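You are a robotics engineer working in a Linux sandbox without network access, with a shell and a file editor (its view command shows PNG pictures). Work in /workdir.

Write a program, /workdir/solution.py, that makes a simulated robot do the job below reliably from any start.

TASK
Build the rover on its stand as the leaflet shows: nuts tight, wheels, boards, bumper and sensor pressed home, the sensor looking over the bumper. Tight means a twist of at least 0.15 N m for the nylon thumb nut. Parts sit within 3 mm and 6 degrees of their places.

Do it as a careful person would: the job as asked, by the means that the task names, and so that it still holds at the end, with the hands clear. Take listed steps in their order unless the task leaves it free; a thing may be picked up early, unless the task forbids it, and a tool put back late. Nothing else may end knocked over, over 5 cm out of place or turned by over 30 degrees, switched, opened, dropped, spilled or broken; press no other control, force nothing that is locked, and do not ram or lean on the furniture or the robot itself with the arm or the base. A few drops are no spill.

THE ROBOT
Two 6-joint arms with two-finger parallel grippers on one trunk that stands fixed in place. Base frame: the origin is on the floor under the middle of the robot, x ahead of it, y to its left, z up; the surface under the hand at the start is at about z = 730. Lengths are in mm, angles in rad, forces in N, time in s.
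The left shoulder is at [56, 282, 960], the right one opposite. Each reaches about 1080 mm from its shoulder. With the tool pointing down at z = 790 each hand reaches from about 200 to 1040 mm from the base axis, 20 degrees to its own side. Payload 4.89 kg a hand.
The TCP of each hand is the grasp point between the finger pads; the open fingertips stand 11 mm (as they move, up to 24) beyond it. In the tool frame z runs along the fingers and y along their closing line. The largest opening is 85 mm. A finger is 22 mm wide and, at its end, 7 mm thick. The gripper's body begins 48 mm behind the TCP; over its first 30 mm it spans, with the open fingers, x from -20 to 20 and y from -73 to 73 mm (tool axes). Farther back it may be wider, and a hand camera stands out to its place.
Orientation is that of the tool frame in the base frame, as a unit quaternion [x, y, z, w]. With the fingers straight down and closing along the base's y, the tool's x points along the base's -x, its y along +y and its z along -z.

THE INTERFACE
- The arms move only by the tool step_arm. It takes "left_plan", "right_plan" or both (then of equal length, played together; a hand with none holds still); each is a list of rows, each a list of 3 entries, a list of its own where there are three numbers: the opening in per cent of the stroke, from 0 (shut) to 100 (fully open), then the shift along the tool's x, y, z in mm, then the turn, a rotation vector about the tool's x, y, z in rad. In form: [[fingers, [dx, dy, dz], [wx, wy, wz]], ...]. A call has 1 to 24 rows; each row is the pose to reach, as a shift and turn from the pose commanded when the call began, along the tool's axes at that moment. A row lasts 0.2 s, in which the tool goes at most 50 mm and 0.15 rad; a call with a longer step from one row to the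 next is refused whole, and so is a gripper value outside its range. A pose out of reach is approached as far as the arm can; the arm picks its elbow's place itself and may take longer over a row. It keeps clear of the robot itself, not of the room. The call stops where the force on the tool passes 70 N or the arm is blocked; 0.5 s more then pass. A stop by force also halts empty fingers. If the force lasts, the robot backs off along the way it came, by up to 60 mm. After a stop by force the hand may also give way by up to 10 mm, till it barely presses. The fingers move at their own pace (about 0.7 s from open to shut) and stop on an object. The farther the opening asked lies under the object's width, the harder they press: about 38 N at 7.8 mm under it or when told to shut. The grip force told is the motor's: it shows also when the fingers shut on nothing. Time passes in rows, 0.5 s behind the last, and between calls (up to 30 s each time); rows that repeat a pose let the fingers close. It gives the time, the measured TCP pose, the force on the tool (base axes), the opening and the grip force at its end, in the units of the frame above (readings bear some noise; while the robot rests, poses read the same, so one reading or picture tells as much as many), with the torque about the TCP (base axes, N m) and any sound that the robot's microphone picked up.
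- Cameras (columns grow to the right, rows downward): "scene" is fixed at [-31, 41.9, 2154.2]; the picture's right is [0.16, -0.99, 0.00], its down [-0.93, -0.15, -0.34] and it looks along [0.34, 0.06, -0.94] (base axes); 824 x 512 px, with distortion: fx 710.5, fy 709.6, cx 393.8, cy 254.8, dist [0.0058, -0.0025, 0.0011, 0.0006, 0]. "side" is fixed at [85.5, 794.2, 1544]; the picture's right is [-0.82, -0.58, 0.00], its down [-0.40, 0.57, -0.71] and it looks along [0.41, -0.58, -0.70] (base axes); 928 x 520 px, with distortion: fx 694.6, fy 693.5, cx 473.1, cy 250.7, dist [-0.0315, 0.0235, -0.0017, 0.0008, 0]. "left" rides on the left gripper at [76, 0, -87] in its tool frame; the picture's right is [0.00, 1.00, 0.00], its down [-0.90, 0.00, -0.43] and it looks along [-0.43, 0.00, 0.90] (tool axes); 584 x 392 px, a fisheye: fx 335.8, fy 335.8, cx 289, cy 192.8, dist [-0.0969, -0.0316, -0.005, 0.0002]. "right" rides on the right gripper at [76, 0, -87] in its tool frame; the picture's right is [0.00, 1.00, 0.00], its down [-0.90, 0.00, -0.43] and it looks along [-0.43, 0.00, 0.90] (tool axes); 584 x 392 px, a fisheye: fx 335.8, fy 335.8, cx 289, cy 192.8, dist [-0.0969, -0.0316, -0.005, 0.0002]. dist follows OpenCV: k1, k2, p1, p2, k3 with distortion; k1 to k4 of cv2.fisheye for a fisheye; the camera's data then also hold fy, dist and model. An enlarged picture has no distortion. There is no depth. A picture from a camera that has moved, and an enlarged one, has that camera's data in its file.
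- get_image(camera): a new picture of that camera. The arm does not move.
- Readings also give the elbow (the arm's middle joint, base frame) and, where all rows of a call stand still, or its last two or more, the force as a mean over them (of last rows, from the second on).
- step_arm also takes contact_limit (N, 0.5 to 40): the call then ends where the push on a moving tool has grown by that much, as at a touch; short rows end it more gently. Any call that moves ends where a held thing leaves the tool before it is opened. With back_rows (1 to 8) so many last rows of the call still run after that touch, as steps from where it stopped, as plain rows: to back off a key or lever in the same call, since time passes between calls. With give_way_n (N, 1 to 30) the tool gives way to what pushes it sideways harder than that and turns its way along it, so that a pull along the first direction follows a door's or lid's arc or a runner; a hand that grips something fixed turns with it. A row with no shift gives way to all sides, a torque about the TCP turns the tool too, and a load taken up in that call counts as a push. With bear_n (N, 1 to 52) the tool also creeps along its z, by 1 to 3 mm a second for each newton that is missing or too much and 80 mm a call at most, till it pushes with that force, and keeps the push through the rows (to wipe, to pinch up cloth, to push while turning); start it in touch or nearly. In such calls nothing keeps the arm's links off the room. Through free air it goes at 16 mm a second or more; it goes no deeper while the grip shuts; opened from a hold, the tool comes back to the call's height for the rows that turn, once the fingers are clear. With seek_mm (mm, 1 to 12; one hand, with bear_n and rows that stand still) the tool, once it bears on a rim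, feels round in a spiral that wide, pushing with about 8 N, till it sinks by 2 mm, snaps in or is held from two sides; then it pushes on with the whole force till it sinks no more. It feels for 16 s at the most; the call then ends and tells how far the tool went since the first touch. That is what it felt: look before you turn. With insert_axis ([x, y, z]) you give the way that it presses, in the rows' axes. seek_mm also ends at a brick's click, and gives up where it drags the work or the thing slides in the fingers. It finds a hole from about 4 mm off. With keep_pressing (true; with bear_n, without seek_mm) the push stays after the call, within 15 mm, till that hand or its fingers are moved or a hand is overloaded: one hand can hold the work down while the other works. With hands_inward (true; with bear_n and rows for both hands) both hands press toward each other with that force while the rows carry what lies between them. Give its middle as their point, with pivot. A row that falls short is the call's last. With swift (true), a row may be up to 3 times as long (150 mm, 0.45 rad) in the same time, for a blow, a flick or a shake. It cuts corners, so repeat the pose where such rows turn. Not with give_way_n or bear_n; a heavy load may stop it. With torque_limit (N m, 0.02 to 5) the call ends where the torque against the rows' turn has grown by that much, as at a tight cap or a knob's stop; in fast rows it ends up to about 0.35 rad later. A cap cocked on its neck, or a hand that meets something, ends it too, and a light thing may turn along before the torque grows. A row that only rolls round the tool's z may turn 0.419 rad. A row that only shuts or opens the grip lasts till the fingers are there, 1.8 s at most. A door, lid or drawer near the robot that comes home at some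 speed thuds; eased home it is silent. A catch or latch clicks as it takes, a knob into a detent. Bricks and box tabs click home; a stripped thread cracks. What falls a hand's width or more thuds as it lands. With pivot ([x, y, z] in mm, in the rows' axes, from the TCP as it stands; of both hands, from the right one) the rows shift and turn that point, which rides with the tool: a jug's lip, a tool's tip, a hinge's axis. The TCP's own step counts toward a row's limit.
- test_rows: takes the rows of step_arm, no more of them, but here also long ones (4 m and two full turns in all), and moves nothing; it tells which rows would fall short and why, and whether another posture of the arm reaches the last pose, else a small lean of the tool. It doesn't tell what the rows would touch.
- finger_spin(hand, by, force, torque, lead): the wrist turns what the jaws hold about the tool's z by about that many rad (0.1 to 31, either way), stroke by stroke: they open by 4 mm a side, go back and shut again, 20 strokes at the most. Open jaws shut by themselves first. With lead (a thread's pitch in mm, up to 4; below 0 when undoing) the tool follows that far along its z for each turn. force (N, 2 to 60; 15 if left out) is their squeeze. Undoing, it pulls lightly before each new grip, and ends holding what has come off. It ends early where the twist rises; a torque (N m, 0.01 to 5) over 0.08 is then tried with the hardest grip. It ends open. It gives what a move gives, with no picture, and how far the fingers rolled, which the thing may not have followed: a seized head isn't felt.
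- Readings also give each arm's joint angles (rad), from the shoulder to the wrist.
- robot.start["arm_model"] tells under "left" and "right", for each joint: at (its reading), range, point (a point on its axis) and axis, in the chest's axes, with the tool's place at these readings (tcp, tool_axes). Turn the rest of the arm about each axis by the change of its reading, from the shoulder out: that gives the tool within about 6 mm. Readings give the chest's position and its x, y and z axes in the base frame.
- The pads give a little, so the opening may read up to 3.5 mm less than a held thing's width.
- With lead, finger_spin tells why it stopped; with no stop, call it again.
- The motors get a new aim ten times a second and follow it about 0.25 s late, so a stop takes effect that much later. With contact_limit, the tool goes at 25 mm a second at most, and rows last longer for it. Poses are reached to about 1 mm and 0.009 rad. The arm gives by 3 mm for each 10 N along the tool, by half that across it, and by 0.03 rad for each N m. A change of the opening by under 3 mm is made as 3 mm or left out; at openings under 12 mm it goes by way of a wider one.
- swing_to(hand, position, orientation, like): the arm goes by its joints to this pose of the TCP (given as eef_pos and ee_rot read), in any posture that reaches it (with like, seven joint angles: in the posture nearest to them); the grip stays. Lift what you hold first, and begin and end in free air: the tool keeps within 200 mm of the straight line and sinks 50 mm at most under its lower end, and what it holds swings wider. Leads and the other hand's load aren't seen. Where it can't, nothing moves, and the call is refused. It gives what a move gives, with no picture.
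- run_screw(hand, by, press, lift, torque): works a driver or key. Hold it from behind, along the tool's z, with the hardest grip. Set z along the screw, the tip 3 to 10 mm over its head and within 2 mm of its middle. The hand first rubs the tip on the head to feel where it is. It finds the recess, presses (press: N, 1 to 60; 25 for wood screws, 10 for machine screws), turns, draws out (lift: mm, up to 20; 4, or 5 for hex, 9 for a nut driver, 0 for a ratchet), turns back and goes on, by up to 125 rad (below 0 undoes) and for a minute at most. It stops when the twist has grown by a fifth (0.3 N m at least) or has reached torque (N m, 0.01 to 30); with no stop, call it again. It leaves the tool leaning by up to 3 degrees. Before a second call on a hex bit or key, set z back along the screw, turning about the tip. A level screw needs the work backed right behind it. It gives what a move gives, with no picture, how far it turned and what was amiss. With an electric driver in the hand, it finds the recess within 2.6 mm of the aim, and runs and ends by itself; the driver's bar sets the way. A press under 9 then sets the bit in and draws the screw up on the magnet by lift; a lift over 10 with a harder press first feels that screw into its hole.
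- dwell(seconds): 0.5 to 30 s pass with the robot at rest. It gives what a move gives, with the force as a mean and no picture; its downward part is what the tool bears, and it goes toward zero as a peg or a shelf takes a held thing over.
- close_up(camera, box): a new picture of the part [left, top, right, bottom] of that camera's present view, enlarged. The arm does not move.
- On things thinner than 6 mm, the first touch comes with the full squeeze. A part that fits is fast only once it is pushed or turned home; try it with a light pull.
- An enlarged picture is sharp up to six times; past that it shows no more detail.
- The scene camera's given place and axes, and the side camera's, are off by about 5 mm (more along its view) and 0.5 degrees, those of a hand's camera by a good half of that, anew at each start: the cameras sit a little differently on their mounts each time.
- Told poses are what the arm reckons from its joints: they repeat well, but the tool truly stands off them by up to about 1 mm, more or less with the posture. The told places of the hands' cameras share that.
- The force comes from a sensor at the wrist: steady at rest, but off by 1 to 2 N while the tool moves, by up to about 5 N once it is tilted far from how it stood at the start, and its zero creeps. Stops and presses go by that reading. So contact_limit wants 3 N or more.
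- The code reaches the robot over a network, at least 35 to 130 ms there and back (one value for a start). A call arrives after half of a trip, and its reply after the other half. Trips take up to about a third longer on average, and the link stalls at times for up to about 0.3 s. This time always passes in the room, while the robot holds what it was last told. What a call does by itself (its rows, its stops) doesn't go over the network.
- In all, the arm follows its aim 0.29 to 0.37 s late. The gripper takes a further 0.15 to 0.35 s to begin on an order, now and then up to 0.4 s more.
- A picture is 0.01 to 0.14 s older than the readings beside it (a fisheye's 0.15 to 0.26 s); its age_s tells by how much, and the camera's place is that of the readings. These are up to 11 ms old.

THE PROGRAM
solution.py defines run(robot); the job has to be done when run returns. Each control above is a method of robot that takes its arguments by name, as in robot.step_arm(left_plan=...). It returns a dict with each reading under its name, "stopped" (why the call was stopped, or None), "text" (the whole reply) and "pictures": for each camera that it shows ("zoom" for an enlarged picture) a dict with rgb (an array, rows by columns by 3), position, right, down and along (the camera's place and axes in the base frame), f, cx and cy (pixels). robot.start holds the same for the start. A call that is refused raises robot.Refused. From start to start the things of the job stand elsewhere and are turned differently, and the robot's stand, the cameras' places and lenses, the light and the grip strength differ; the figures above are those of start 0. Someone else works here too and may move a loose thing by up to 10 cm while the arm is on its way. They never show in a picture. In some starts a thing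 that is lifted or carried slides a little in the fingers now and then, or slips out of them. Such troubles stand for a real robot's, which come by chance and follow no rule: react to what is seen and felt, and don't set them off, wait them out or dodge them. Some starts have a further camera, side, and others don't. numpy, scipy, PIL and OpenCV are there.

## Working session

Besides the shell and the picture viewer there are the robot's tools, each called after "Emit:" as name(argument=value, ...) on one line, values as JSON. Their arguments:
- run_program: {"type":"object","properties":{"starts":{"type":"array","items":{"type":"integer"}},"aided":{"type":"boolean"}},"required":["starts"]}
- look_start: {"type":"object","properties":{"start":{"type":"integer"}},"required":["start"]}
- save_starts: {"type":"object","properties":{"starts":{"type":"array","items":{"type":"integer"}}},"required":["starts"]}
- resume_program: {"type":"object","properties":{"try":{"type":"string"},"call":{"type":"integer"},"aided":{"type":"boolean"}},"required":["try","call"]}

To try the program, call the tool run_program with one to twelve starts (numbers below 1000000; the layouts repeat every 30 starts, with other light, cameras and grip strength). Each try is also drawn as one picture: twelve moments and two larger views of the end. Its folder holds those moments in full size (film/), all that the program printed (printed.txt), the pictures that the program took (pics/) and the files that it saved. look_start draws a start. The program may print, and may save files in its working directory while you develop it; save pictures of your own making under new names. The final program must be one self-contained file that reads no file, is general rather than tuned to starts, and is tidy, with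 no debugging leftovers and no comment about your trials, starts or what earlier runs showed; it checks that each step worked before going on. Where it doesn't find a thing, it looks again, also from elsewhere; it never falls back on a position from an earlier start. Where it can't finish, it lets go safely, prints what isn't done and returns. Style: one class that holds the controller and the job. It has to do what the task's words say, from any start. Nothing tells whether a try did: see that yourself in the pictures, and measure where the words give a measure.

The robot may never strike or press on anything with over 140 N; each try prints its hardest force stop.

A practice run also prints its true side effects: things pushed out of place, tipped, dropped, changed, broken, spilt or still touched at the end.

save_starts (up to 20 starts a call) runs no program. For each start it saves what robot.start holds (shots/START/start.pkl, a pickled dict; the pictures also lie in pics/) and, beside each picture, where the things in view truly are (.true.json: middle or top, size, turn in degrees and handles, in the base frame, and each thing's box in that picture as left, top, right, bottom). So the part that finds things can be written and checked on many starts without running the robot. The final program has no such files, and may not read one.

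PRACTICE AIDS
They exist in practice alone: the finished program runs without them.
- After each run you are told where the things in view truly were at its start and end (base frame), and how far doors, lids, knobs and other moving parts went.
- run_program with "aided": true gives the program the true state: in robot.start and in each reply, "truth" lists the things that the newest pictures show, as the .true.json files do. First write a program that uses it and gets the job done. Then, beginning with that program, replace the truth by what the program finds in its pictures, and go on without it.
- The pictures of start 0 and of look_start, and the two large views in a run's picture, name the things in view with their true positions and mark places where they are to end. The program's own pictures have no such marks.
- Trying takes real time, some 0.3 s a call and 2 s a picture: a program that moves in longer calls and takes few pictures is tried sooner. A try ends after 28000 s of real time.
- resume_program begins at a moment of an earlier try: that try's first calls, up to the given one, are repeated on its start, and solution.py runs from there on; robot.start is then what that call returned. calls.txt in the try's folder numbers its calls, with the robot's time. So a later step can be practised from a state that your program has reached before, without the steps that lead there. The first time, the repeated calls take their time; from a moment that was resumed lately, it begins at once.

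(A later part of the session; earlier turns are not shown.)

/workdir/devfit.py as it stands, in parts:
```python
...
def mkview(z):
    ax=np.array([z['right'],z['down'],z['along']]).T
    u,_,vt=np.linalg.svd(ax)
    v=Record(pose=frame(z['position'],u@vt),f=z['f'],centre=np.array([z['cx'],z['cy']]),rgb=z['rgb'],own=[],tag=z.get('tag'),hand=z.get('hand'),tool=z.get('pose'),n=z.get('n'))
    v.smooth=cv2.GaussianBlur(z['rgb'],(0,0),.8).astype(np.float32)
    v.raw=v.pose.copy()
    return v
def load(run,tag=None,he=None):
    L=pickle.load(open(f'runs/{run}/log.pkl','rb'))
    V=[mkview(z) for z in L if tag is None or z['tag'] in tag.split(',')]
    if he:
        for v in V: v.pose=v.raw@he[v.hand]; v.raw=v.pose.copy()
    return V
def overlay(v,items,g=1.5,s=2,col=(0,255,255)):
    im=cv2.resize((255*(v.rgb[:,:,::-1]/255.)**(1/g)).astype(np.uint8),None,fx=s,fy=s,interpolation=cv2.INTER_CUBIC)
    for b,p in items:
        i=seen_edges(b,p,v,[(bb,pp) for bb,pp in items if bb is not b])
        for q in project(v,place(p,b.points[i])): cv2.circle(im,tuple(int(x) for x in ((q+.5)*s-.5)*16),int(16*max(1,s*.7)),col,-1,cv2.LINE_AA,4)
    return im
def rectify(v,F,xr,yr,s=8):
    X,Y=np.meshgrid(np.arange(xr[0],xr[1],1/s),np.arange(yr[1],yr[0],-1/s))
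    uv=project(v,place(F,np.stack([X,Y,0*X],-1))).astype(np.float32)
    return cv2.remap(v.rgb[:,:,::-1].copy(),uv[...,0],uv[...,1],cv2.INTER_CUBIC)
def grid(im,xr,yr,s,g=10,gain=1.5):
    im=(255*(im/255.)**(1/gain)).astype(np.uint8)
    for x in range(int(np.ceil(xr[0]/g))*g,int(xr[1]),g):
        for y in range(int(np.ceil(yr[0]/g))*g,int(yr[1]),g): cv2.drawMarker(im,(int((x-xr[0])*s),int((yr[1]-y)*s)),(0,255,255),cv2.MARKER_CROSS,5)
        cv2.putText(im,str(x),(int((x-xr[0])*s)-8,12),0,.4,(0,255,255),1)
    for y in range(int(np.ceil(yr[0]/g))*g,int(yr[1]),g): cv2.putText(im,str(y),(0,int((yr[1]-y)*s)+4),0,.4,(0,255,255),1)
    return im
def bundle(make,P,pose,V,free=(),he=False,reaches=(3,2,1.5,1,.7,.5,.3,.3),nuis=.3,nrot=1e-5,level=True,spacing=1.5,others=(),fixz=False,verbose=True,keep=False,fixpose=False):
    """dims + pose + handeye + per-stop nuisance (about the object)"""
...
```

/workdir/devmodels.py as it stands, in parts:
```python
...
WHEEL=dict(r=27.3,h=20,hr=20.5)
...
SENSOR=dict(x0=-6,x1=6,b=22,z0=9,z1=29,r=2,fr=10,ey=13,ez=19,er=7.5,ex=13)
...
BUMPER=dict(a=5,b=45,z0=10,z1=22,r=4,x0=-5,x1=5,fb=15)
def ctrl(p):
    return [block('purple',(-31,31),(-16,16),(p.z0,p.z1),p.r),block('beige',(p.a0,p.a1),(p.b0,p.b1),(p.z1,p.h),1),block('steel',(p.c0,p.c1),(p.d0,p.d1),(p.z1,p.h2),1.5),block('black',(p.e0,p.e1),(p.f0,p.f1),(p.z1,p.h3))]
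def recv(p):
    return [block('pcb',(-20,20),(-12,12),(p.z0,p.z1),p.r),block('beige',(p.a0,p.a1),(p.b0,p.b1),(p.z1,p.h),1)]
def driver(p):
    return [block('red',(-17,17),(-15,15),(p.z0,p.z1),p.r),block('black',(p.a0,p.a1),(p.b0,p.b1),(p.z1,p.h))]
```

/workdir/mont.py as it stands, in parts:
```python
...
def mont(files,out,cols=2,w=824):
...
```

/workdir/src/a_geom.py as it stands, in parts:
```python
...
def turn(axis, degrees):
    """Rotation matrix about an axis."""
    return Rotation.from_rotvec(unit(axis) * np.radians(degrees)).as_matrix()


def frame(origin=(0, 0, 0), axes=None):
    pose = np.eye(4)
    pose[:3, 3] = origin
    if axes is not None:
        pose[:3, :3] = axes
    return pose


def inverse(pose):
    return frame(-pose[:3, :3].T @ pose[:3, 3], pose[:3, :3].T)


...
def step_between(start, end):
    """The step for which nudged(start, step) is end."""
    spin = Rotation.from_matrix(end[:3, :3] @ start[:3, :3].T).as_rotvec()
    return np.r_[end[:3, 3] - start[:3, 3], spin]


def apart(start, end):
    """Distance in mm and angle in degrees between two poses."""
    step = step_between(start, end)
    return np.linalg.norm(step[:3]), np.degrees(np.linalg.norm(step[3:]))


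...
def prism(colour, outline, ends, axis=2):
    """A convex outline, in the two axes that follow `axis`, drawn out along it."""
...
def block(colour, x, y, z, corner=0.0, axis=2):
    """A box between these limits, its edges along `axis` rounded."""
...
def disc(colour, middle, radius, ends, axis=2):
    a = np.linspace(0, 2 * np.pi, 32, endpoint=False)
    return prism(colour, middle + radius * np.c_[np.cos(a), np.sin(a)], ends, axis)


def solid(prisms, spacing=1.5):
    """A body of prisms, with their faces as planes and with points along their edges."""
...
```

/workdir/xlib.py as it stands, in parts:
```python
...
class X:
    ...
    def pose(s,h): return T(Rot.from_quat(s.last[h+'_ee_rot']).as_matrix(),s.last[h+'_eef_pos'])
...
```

```bash
cd /workdir; head -11 runs/008_start0/printed.txt | cut -c1-120; python3 - <<'E'
from devmodels import *
he=pickle.load(open('he0.pkl','rb'))
L=pickle.load(open('runs/008_start0/log.pkl','rb'))
ims=[]
for i,z in enumerate([z for z in L if z['tag']=='front']):
    v=mkview(z); v.pose=v.pose@he['left']; O=z['other']
    F=O@frame(axes=np.c_[EY,-EZ,-EX]) if i<4 else O@frame(axes=np.c_[EX,-EZ,EY])
    big=i in(3,5)
    xr,yr,s=((-200,200),(-50,350),1.25) if big else ((-100,100),(-40,160),2.5)
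    ims.append(grid(rectify(v,F,xr,yr,s),xr,yr,s,50 if big else 20,1.6))
for v in load('008_start0','fing')[:4]+load('008_start0','leaf')[:2]: ims.append((255*(v.rgb[:,:,::-1]/255.)**(1/1.5)).astype(np.uint8))
mont(ims,'v/a.png',4,500)
E
```

```text
arr left 92.8 [450.0, 250.6, 850.1] F [-0.3, 0.7, 0.2] M [-0.12, -0.05, -0.01] o 85.2 0.1 None []
dwell left 94.3 [450.0, 250.6, 850.1] F [-0.3, 0.7, 0.0] M [-0.11, -0.06, -0.02] o 85.2 0.1 None []
[0.5, 0, 0] left 95.2 [450.0, 250.6, 850.1] F [-0.2, 0.7, 0.1] M [-0.1, -0.03, -0.01] o 85.2 0.0 None []
[0.5, 0, 0] left 96.2 [449.0, 250.7, 850.0] F [-0.3, 0.6, 0.0] M [-0.08, -0.04, -0.01] o 85.2 0.1 None []
[0, 0.3, 0] left 97.1 [449.0, 250.7, 850.1] F [-0.1, 0.7, -0.1] M [-0.1, -0.02, -0.01] o 85.2 0.1 None []
[0, 0.3, 0] left 98.1 [449.0, 250.7, 850.1] F [-0.4, 0.6, -0.3] M [-0.08, -0.06, -0.01] o 85.2 0.1 None []
[0, 0, 0.5] left 99.0 [448.9, 250.4, 849.2] F [-0.3, 0.2, -0.1] M [-0.03, -0.04, -0.02] o 85.2 0.1 None []
[-1, -0.6, -0.5] left 99.9 [449.9, 250.7, 850.1] F [-0.2, 0.5, -0.4] M [-0.07, -0.04, -0.02] o 85.2 0.1 None []
[20, 0, 0] left 100.8 [430.5, 250.8, 850.0] F [-0.3, -0.2, -0.3] M [0.04, -0.04, -0.01] o 85.2 0.1 None []
[-20, 0, 0] left 101.7 [450.2, 250.2, 850.1] F [-0.9, 0.0, -0.3] M [-0.01, -0.14, -0.02] o 85.2 0.0 None []
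[0, 0, 40] left 102.6 [450.2, 250.8, 810.3] F [-0.4, 0.3, 1.1] M [-0.07, -0.05, -0.01] o 85.2 0.0 None []
```

View /workdir/v/a.png

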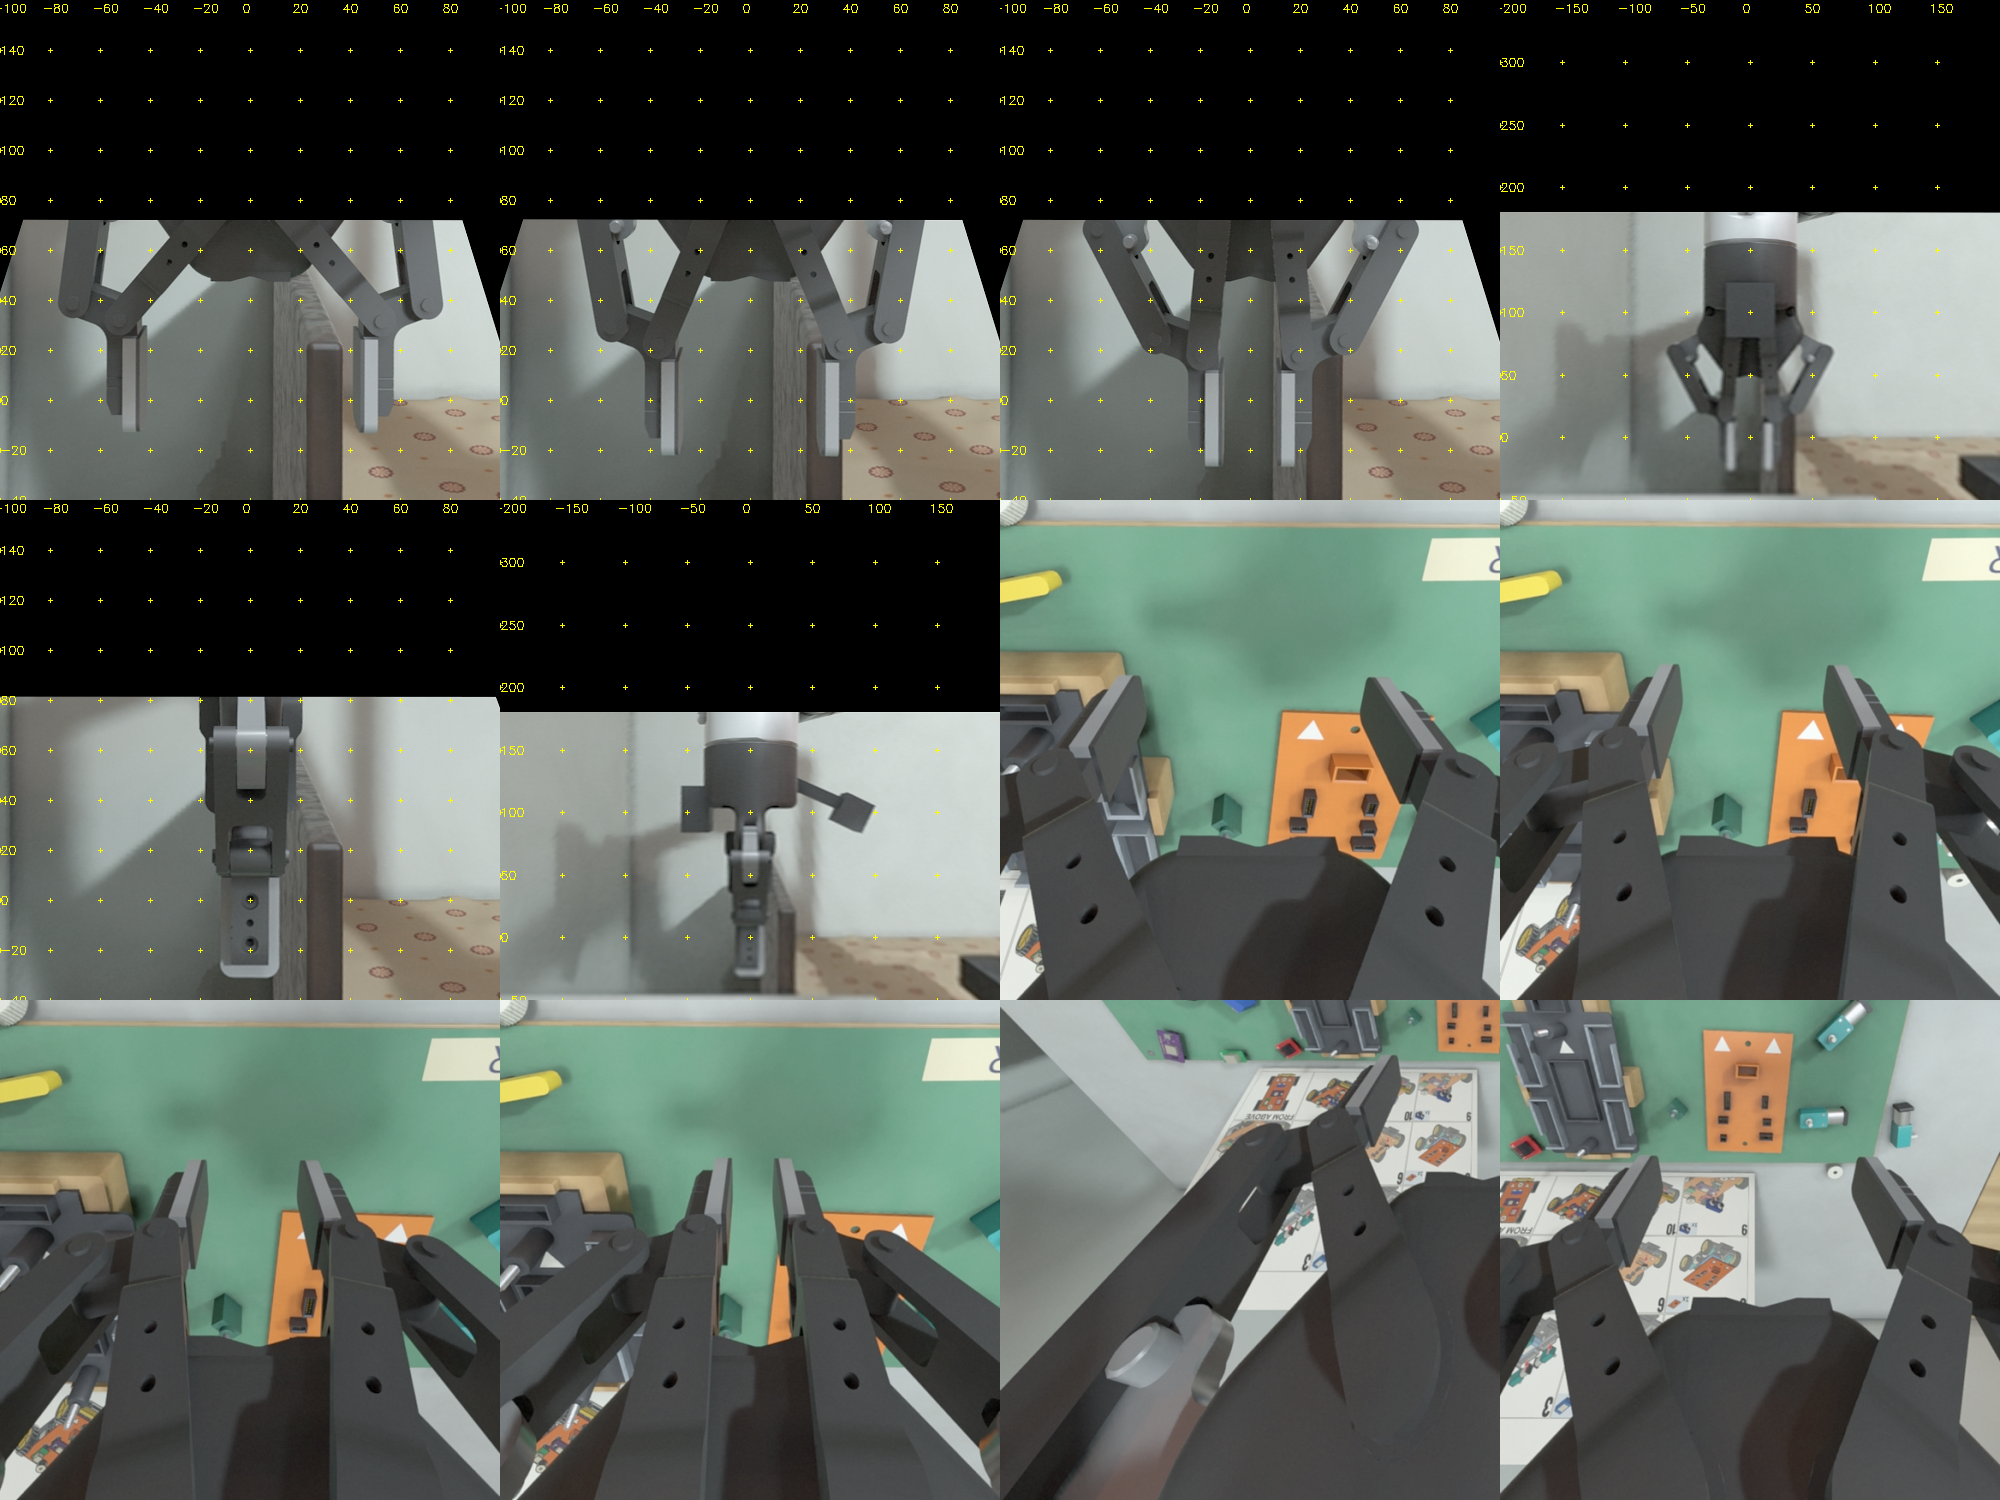

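```bash
cd /workdir; cat >> devmodels.py <<'E'
def tipz(w): return 11+np.sqrt(57.5**2-(37-(85.2-w)/2)**2)-44
def pads(p,w):
    t=tipz(w)+p.dz; L=[]
    for s in (1,-1):
        a=np.radians(np.linspace(0,90,5))
        o=[(t-p.l,-p.a),(t-p.l,p.a)]+[(t-p.r+p.r*np.sin(k),p.a-p.r+p.r*np.cos(k)) for k in a]+[(t-p.r+p.r*np.cos(k),-p.a+p.r-p.r*np.sin(k)) for k in a]
        L.append(prism('finger',o,(s*(w/2+p.dy),s*(w/2+p.t)),1))
    return L
PAD=dict(dz=0,l=37.5,a=11,r=5,dy=0,t=6.5)
E
python3 - <<'E'
from devmodels import *
PC=pickle.load(open('P_chassis.pkl','rb')); he0=pickle.load(open('he0.pkl','rb')); he={}
ims=[]
for h in ('left','right'):
    V=[v for v in load('008_start0','cal',he0) if v.hand==h]
    pose=frame([588.5,85.3,773.5],turn(EZ,179.7))
    _,pose,H=bundle(chassis,PC,pose,V,he=True,reaches=(3,3,2,2,1.5,1,1,.7,.5,.5,.3),spacing=3,nuis=.15,nrot=.0005)
    he[h]=he0[h]@H; print(h,he[h][:3,3],np.degrees(Rotation.from_matrix(he[h][:3,:3]).as_rotvec()))
    for v in V:
        v.raw=v.raw@H
        _,p,_=bundle(chassis,PC,pose,[v],reaches=(1,1,.7,.5,.5,.3,.3),spacing=3,nuis=1e-4,level=False,verbose=False)
        print(step_between(pose,p)*[1,1,1,57,57,57])
    L=[z for z in pickle.load(open('runs/008_start0/log.pkl','rb')) if z['tag']=='fing' and z['hand']==h]
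    for z in L:
        v=mkview(z); v.raw=v.pose=v.pose@he[h]; w=z['last'][h+'_opening']; b=solid(pads(Record(**PAD),w),1)
        im=overlay(v,[(b,z['pose'])],1.8,2)
        if w>80 or w<30: ims.append(im[300:800])
        P,_,_=bundle(lambda p:pads(p,w),PAD,z['pose'],[v],free=['dz','dy','t','l','r'],reaches=(1,1,.7,.5,.5,.3,.3),spacing=1,nuis=1e-4,fixpose=True,verbose=False); print(w,{k:round(float(x),2) for k,x in P.items()})
pickle.dump(he,open('he1.pkl','wb'))
mont(ims,'v/a.png',2,1000)
E
```

```text
pose [588.88  86.21 773.98] [   0.      0.   -179.85] med 0.133 inl 0.54 nuis [0.18 0.58 0.19 0.01 0.02 0.06]
he [ 0.5   0.01 -0.08] [-0.02 -0.03 -0.39]
left [-1.56  2.62  2.98] [ 0.04 -0.1  -0.59]
[ 0.   -0.31  0.32 -0.1  -0.1  -0.11]
[-0.67  1.09  0.35  0.08  0.17 -0.06]
[ 0.28 -1.21 -0.3  -0.22 -0.    0.1 ]
[-0.14  0.53  0.01  0.01  0.04  0.01]
[-0.04 -0.59  0.07 -0.01 -0.24  0.07]
[-0.03  0.09  0.19  0.11 -0.04  0.17]
[-0.28 -0.    0.42  0.16  0.02 -0.02]
[ 0.01  0.46 -0.11 -0.11 -0.21 -0.26]
[ 0.25  0.17 -0.09  0.11 -0.2  -0.02]
85.2 {'dz': 0.09, 'l': 37.62, 'a': 11.0, 'r': 5.63, 'dy': 1.3, 't': 7.85}
59.2 {'dz': -0.08, 'l': 38.07, 'a': 11.0, 'r': 5.44, 'dy': 0.65, 't': 5.76}
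38.5 {'dz': -0.95, 'l': 36.7, 'a': 11.0, 'r': 4.28, 'dy': 0.69, 't': 5.49}
17.2 {'dz': -0.26, 'l': 37.56, 'a': 11.0, 'r': 5.38, 'dy': 0.86, 't': 5.74}
pose [587.1   84.97 772.24] [  -0.      0.   -179.56] med 0.201 inl 0.43 nuis [0.33 0.36 0.36 0.01 0.02 0.04]
he [ 0.39 -0.72  0.18] [-0.12  0.01 -0.24]
right [ 0.17 -4.61 -3.92] [-0.05  0.21 -0.47]
[-0.01 -0.43  0.34 -0.18  0.13 -0.06]
[-1.67  1.09  0.34  0.21 -0.01 -0.42]
[-0.47 -0.66 -0.28 -0.42  0.23 -0.04]
[ 0.18  0.35  0.21 -0.1   0.16 -0.04]
[ 0.2   0.01  0.08  0.09 -0.26  0.16]
[ 0.17 -0.01  0.43 -0.07  0.12 -0.19]
[-0.21 -0.39  0.52 -0.08  0.06 -0.04]
[ 0.21  0.26  0.23 -0.1   0.2   0.18]
[ 0.49  0.09  0.23  0.09 -0.04 -0.03]
85.2 {'dz': 1.61, 'l': 37.7, 'a': 11.0, 'r': 5.56, 'dy': 0.41, 't': 6.75}
59.2 {'dz': 1.5, 'l': 37.85, 'a': 11.0, 'r': 5.34, 'dy': 0.27, 't': 6.88}
38.5 {'dz': 0.72, 'l': 37.1, 'a': 11.0, 'r': 4.33, 'dy': 0.05, 't': 6.74}
17.2 {'dz': 0.55, 'l': 37.25, 'a': 11.0, 'r': 4.37, 'dy': 0.2, 't': 6.87}
```

View /workdir/v/a.png

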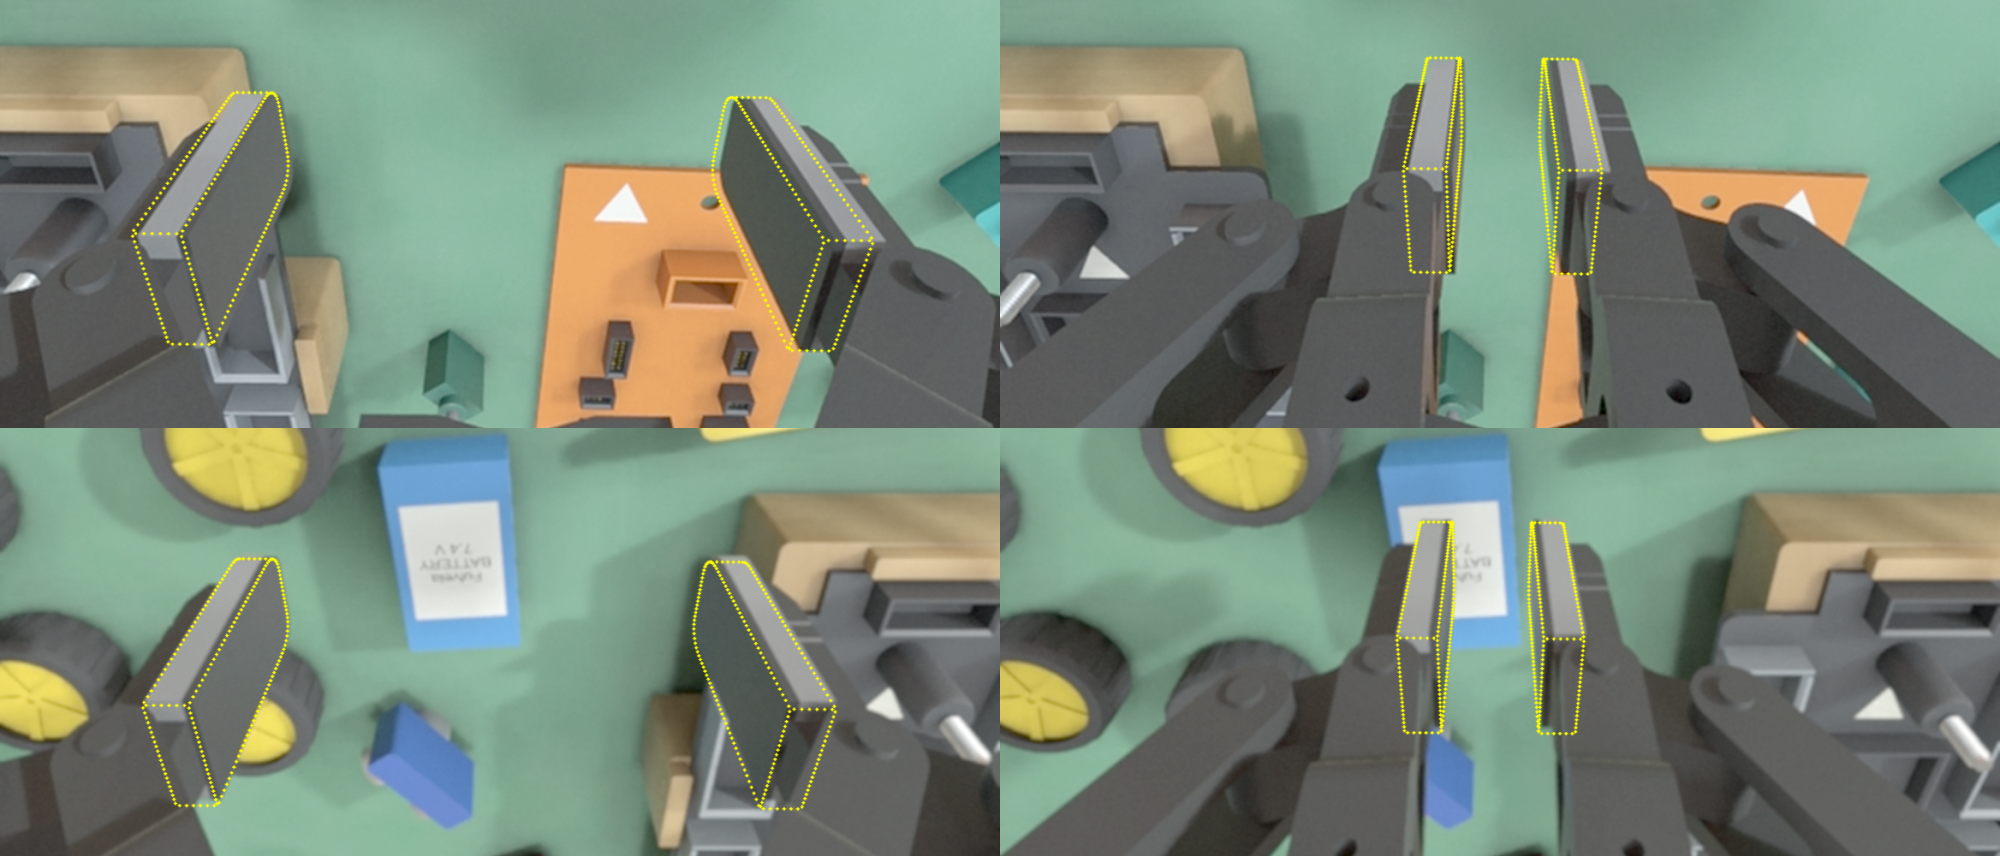

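```bash
cd /workdir; cat >> devmodels.py <<'E'
def plugs(p,n1,n2): return [block('black',(x-p.pw,x+p.pw),(y-n*1.27-p.pe,y+n*1.27+p.pe),(p.pz,p.z0)) for x,y,n in ((p.p1,p.q1,n1),(p.p2,p.q2,n2))]
PL=dict(pw=2.54,pe=0.01,pz=0,q1=0,q2=0)
CTRL=dict(PL,z0=7,z1=8.6,r=1.5,a0=-5,a1=13,b0=-5,b1=11,h=12,c0=-30,c1=-21,d0=-2,d1=7,h2=12,e0=18.5,e1=25.5,f0=-1.5,f1=7.5,h3=10,p1=-25.5,p2=25.5)
RECV=dict(PL,z0=7,z1=8.6,r=1.5,a0=-5,a1=13,b0=-8,b1=8,h=18,p1=-14.5,p2=14.5)
DRIVER=dict(PL,z0=7,z1=8.6,r=1.5,a0=-7,a1=11,b0=-9,b1=9,h=22,p1=-11.5,p2=11.5)
def motor(p):
    return [block('teal',(p.g0,32),(-p.w,p.w),(0,p.h),p.r),block('steel',(p.k1,p.g0),(-p.cw,p.cw),(p.cz,p.h-p.cz),p.cr,0),block('black',(-32,p.k1),(-p.w,p.w),(0,p.h),p.r),
      disc('white',(p.sx,0),p.br,(p.h,p.bh)),disc('white',(p.sx,0),p.sr,(p.bh,p.sh))]+[disc('steel',(p.dx,s*p.dy),p.dr,(p.h,p.h+.1)) for s in (1,-1)]
MOTOR=dict(g0=-5,w=11,h=19,r=2.6,cz=.5,cw=10,cr=7,k1=-26,sx=21,br=4.2,bh=22.6,sr=2.7,sh=32.3,dx=1,dy=7.5,dr=1.6)
E
python3 - <<'E'
from devmodels import *
he=pickle.load(open('he1.pkl','rb'))
R=(3,3,2,2,1.5,1,1,.7,.5,.5,.3,.3,.2)
ims=[]
L7=pickle.load(open('runs/007_start0/log.pkl','rb'))
def tool(z,h): return frame(z['last'][h+'_eef_pos'],Rotation.from_quat(z['last'][h+'_ee_rot']).as_matrix())
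for tag,mk,P,pose,grasp,h in [
 ('ctrl',lambda p:ctrl(p)+plugs(p,5,8),CTRL,frame([681,-236,741],turn(EZ,-20)),((681,-236),-20,32,745),'right'),
 ('recv',lambda p:recv(p)+plugs(p,4,2),RECV,frame([701,-137,741],turn(EZ,89)),((701,-137),89,24,745),'right'),
 ('driver',lambda p:driver(p)+plugs(p,3,6),DRIVER,frame([685,-31,741],turn(EZ,116)),((685,-31),-64,30,745),'right'),
 ('sensor',sensor,SENSOR,frame([585,-72,741],turn(EZ,-51)),((587.5,-75),39,21,763),'right'),
 ('bumper',bumper,BUMPER,frame([429.5,60.5,741],turn(EZ,10)),((429.5,60.5),-80,10,754),'right'),
 ('wheel',wheel,WHEEL,frame([564,-140,741]),((564,-140),90,55,746),'right'),
 ('motor',motor,MOTOR,frame([634,396.4,741],turn(EZ,-86.4)),((634,388),-86,22,746),'left')]:
    V=load('006_start0',tag,he)
    _,pose,_=bundle(mk,P,pose,V,reaches=R[:7],nuis=.5,spacing=.7,keep=True,verbose=False)
    fr=[k for k in P if k not in list(PL)+['p1','p2']]
    P,pose,_=bundle(mk,P,pose,V,free=fr,reaches=(2,2)+R[4:],nuis=.3,spacing=.7,keep=True,verbose=False)
    G=frame([*grasp[0],grasp[3]+tipz(grasp[2])],turn(EZ,grasp[1])@np.diag([-1,1,-1])); inh=inverse(G)@pose
    W=[]
    for z in L7:
        if z['tag']==tag:
            v=mkview(z); v.raw=v.pose=pose@inverse(tool(z,h)@inh)@v.pose@he[z['hand']]
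            v.own=[(solid(pads(Record(**dict(PAD,t=12)),grasp[2]),50),G)]
            _,p,_=bundle(mk,P,pose,[v],reaches=(4,4)+R[:9],nuis=1e-4,spacing=.7,level=False,verbose=False)
            if apart(p,pose)[1]<4: v.raw=v.pose=pose@inverse(p)@v.raw; W.append(v)
    print(tag,len(W))
    P,pose,_=bundle(mk,P,pose,V+W,free=[k for k in P if k!='pz'],reaches=R[5:],nuis=.5,nrot=.01,spacing=.7,keep=True)
    b=solid(mk(Record(**P)),1); ims+=[overlay(v,[(b,pose)]) for v in [V[2],V[4]]+W[:1]+W[-2:-1]]
mont(ims,'v/a.png',6,330)
E
```

```text
ctrl 6
pose [ 680.81 -236.08  740.08] [ -0.    -0.   -19.14] med 0.04 inl 0.87 nuis [0.03 0.03 0.06 0.08 0.06 0.06]
{'pw': 2.56, 'pe': 0.16, 'q1': -0.02, 'q2': -0.01, 'z0': 8.22, 'z1': 9.89, 'r': 1.69, 'a0': -5.07, 'a1': 13.1, 'b0': -5.1, 'b1': 11.11, 'h': 12.95, 'c0': -29.56, 'c1': -20.36, 'd0': -1.61, 'd1': 7.62, 'h2': 13.11, 'e0': 19.48, 'e1': 24.56, 'f0': -1.54, 'f1': 7.59, 'h3': 11.14, 'p1': -25.46, 'p2': 25.53}
recv 1
pose [ 700.   -136.78  739.55] [-0.    0.   89.77] med 0.033 inl 0.87 nuis [0.02 0.02 0.06 0.08 0.04 0.03]
{'pw': 2.5, 'pe': 0.19, 'q1': -0.08, 'q2': -0.13, 'z0': 8.23, 'z1': 9.95, 'r': 1.62, 'a0': -5.04, 'a1': 13.06, 'b0': -8.06, 'b1': 8.03, 'h': 18.01, 'p1': -14.45, 'p2': 14.48}
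driver 4
pose [682.76 -30.03 740.79] [  0.    -0.   116.51] med 0.036 inl 0.87 nuis [0.04 0.02 0.04 0.09 0.06 0.03]
{'pw': 2.61, 'pe': 0.21, 'q1': -0.01, 'q2': -0.03, 'z0': 7.97, 'z1': 9.74, 'r': 1.68, 'a0': -6.93, 'a1': 10.93, 'b0': -9.01, 'b1': 8.91, 'h': 21.59, 'p1': -11.47, 'p2': 11.47}
sensor 5
pose [584.81 -72.02 741.86] [ -0.     0.   -50.91] med 0.035 inl 0.81 nuis [0.03 0.04 0.03 0.07 0.06 0.03]
{'x0': -7.42, 'x1': 6.56, 'b': 22.86, 'z0': 7.74, 'z1': 29.56, 'r': 2.23, 'fr': 8.63, 'ey': 12.87, 'ez': 18.6, 'er': 7.95, 'ex': 12.99}
bumper 6
pose [429.13  60.25 741.55] [-0.   0.  11.1] med 0.044 inl 0.93 nuis [0.05 0.18 0.08 0.08 0.15 0.05]
{'a': 5.1, 'b': 47.82, 'z0': 9.33, 'z1': 21.34, 'r': 4.3, 'x0': -4.98, 'x1': 5.03, 'fb': 14.93}
wheel 1
pose [ 564.58 -140.24  742.27] [-0.  -0.  -2.9] med 0.187 inl 0.49 nuis [0.05 0.08 0.06 0.18 0.14 0.01]
{'r': 27.84, 'h': 16.01, 'hr': 20.39}
motor 6
pose [633.92 396.54 741.34] [  0.    -0.   -86.09] med 0.035 inl 0.93 nuis [0.04 0.02 0.03 0.06 0.06 0.08]
{'g0': -5.01, 'w': 11.02, 'h': 18.96, 'r': 2.74, 'cz': 0.91, 'cw': 10.03, 'cr': 6.18, 'k1': -26.01, 'sx': 20.98, 'br': 4.24, 'bh': 22.63, 'sr': 2.71, 'sh': 32.22, 'dx': 0.99, 'dy': 7.5, 'dr': 1.62}
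```

View /workdir/v/a.png

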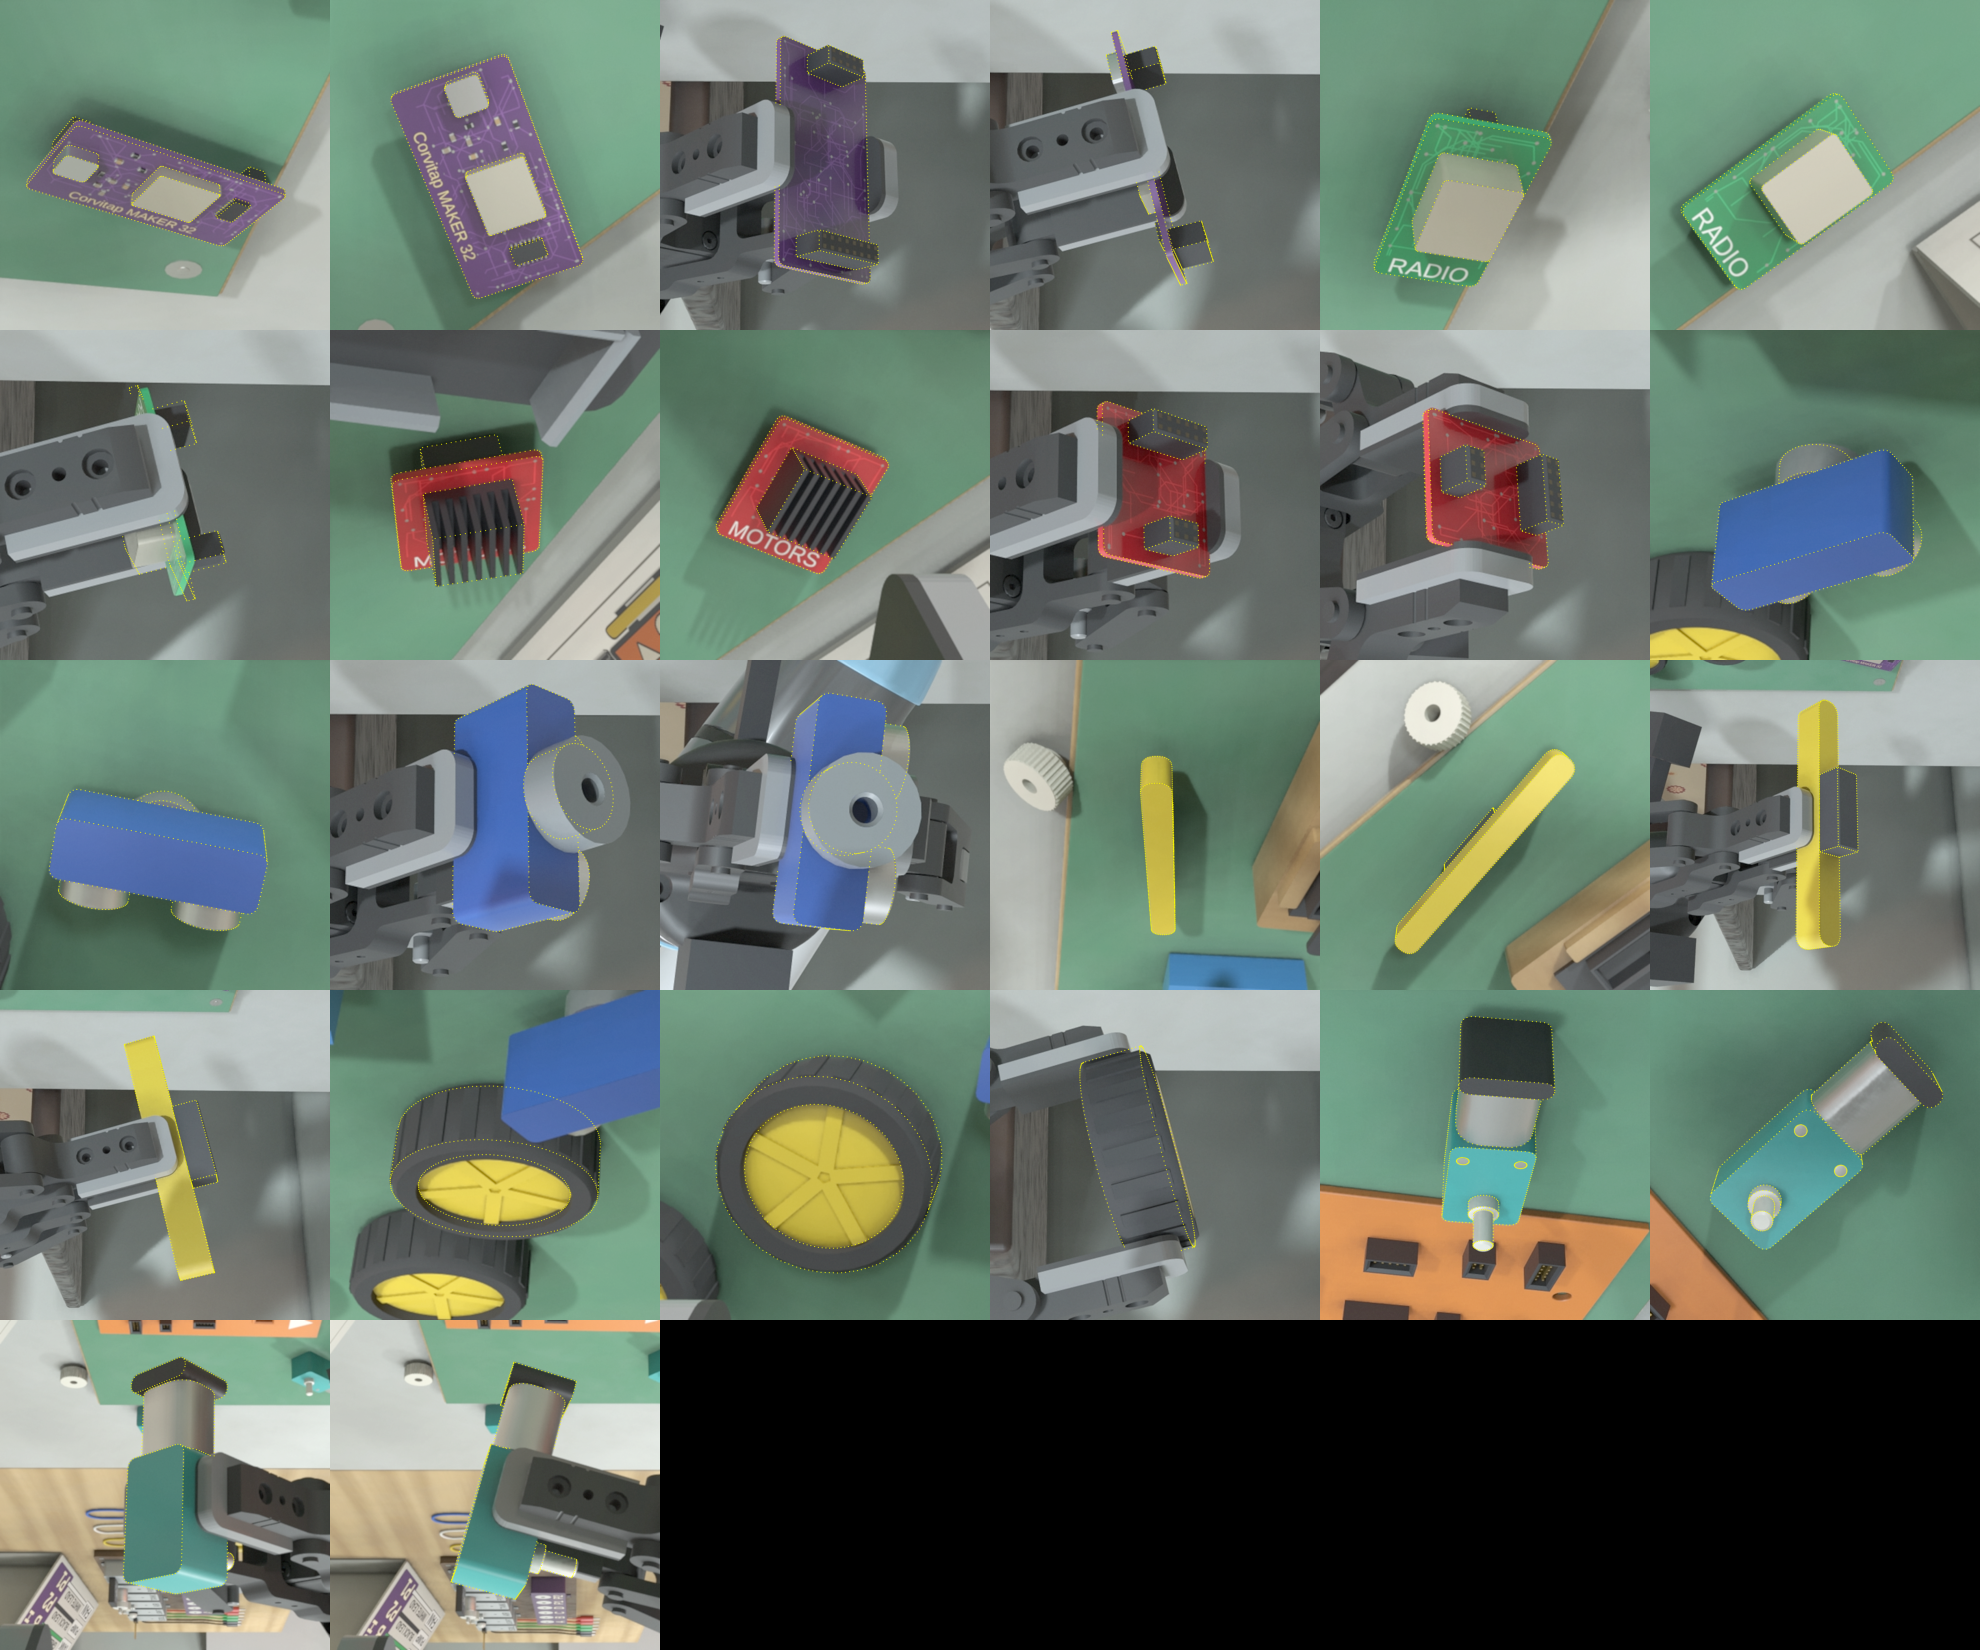

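```bash
cd /workdir; cat >> devmodels.py <<'E'
def ring(c,ri,ro,ends,n=24):
    a=np.linspace(0,2*np.pi,n+1); u=np.c_[np.cos(a),np.sin(a)]
    return [prism(c,[ri*u[i],ro*u[i],ro*u[i+1],ri*u[i+1]],ends) for i in range(n)]
def wheel(p):
    return ring('black',p.ri,p.ro,(p.z0,p.z1))+[disc('yellow',(0,0),p.ri+.1,(0,p.h)),disc('black',(0,0),p.hr,(-.1,.3))]
WHEEL=dict(ri=20.4,ro=27.6,z0=.5,z1=19.5,h=16.5,hr=3.8)
def sensor(p):
    return [block('navy',(p.x0,p.x1),(-p.b,p.b),(p.z0,p.z1),p.r),disc('grey',(0,0),p.fr,(0,p.z0)),disc('black',(0,0),p.hr,(-.1,.3))]+[disc('steel',(s*p.ey,p.ez),p.er,(p.x1,p.ex),0) for s in(1,-1)]
SENSOR=dict(x0=-9.5,x1=4.5,b=23,z0=8,z1=30,r=2.2,fr=11,ey=13,ez=19,er=8,ex=11,hr=3)
def nut(p):
    return [disc('white',(0,0),p.r,(p.z0,p.z1)),disc('white',(0,0),p.br,(0,p.z0)),disc('dark',(0,0),p.hr,(p.z1,p.z1+.1)),disc('dark',(0,0),p.h2,(-.1,.3))]
NUT=dict(r=11.3,z0=4,z1=14,hr=3.3,br=7,h2=4.5)
def battery(p):
    return [block('blue',(-p.a,p.a),(-p.b,p.b),(p.z0,p.h)),block('white',(-p.la,p.la),(-p.lb,p.lb),(p.h,p.h+.1)),block('blue',(-p.a+p.c,p.a-p.c),(-p.b+p.c,p.b-p.c),(0,p.z0))]
BATTERY=dict(a=36,b=19,h=19.5,la=22,lb=15,z0=1.5,c=1.2)
E
python3 - <<'E'
from devmodels import *
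he=pickle.load(open('he1.pkl','rb'))
R=(3,3,2,2,1.5,1,1,.7,.5,.5,.3,.3,.2)
ims=[]
L7=pickle.load(open('runs/007_start0/log.pkl','rb'))
def tool(z,h): return frame(z['last'][h+'_eef_pos'],Rotation.from_quat(z['last'][h+'_ee_rot']).as_matrix())
for tag,mk,P,pose,grasp,h in [
 ('sensor',sensor,SENSOR,frame([586,-73.5,741.5],turn(EZ,-51)),((585.5,-73),39,21,763),'right'),
 ('wheel',wheel,WHEEL,frame([564.5,-140,741]),((564,-140),90,55,746),'right'),
 ('battery',battery,BATTERY,frame([487.3,-57,741],turn(EZ,4.2)),((487.5,-57),4,38,748),'right'),
 ('nut',nut,NUT,frame([732,428.8,730.5]),((732,428.7),0,22,736),'left')]:
    V=load('006_start0',tag,he)
    _,pose,_=bundle(mk,P,pose,V,reaches=R[:7],nuis=.5,spacing=.7,keep=True,verbose=False)
    G=frame([*grasp[0],grasp[3]+tipz(grasp[2])],turn(EZ,grasp[1])@np.diag([-1,1,-1])); inh=inverse(G)@pose
    W=[]
    for z in L7:
        if z['tag']==tag:
            v=mkview(z); v.raw=v.pose=pose@inverse(tool(z,h)@inh)@v.pose@he[z['hand']]
            v.own=[(solid(pads(Record(**dict(PAD,t=12)),grasp[2]),50),G)]
            _,p,_=bundle(mk,P,pose,[v],reaches=(4,4)+R[:9],nuis=1e-4,spacing=.7,level=True,verbose=False)
            p=frame(p[:3,3],pose[:3,:3])
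            if apart(p,pose)[0]<6: v.raw=v.pose=pose@inverse(p)@v.raw; W.append(v)
    print(tag,len(W))
    P,pose,_=bundle(mk,P,pose,V+W,free=[k for k in P if k not in('b',) or tag!='sensor'],reaches=R[5:],nuis=.5,nrot=.01,spacing=.7,keep=True)
    b=solid(mk(Record(**P)),1); ims+=[overlay(v,[(b,pose)]) for v in [V[2],V[4]]+W[:1]+W[-3:-1]]
mont(ims,'v/a.png',5,380)
E
```

```text
sensor 6
pose [586.42 -73.85 740.33] [  0.    -0.   -50.86] med 0.033 inl 0.9 nuis [0.1  0.36 0.06 0.09 0.13 0.09]
{'x0': -10.02, 'x1': 4.03, 'z0': 8.01, 'z1': 29.95, 'r': 2.28, 'fr': 10.99, 'ey': 12.94, 'ez': 18.94, 'er': 7.99, 'ex': 10.49, 'hr': 2.28}
wheel 4
pose [ 564.61 -140.35  738.86] [-0.   -0.    1.91] med 0.164 inl 0.48 nuis [0.11 0.09 0.07 0.17 0.18 0.01]
{'ri': 20.67, 'ro': 27.51, 'z0': 1.49, 'z1': 20.11, 'h': 18.36, 'hr': 2.94}
battery 6
pose [487.54 -56.56 740.62] [-0.   0.   4.2] med 0.025 inl 0.85 nuis [0.09 0.07 0.11 0.15 0.13 0.21]
{'a': 35.95, 'b': 19.03, 'h': 19.7, 'la': 22.04, 'lb': 15.07, 'z0': 1.6, 'c': 1.54}
nut 3
pose [731.85 429.54 730.91] [-0.    0.    9.16] med 0.072 inl 0.71 nuis [0.09 0.05 0.05 0.03 0.05 0.  ]
{'r': 11.53, 'z0': 3.89, 'z1': 13.88, 'hr': 3.29, 'br': 6.52, 'h2': 2.69}
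```

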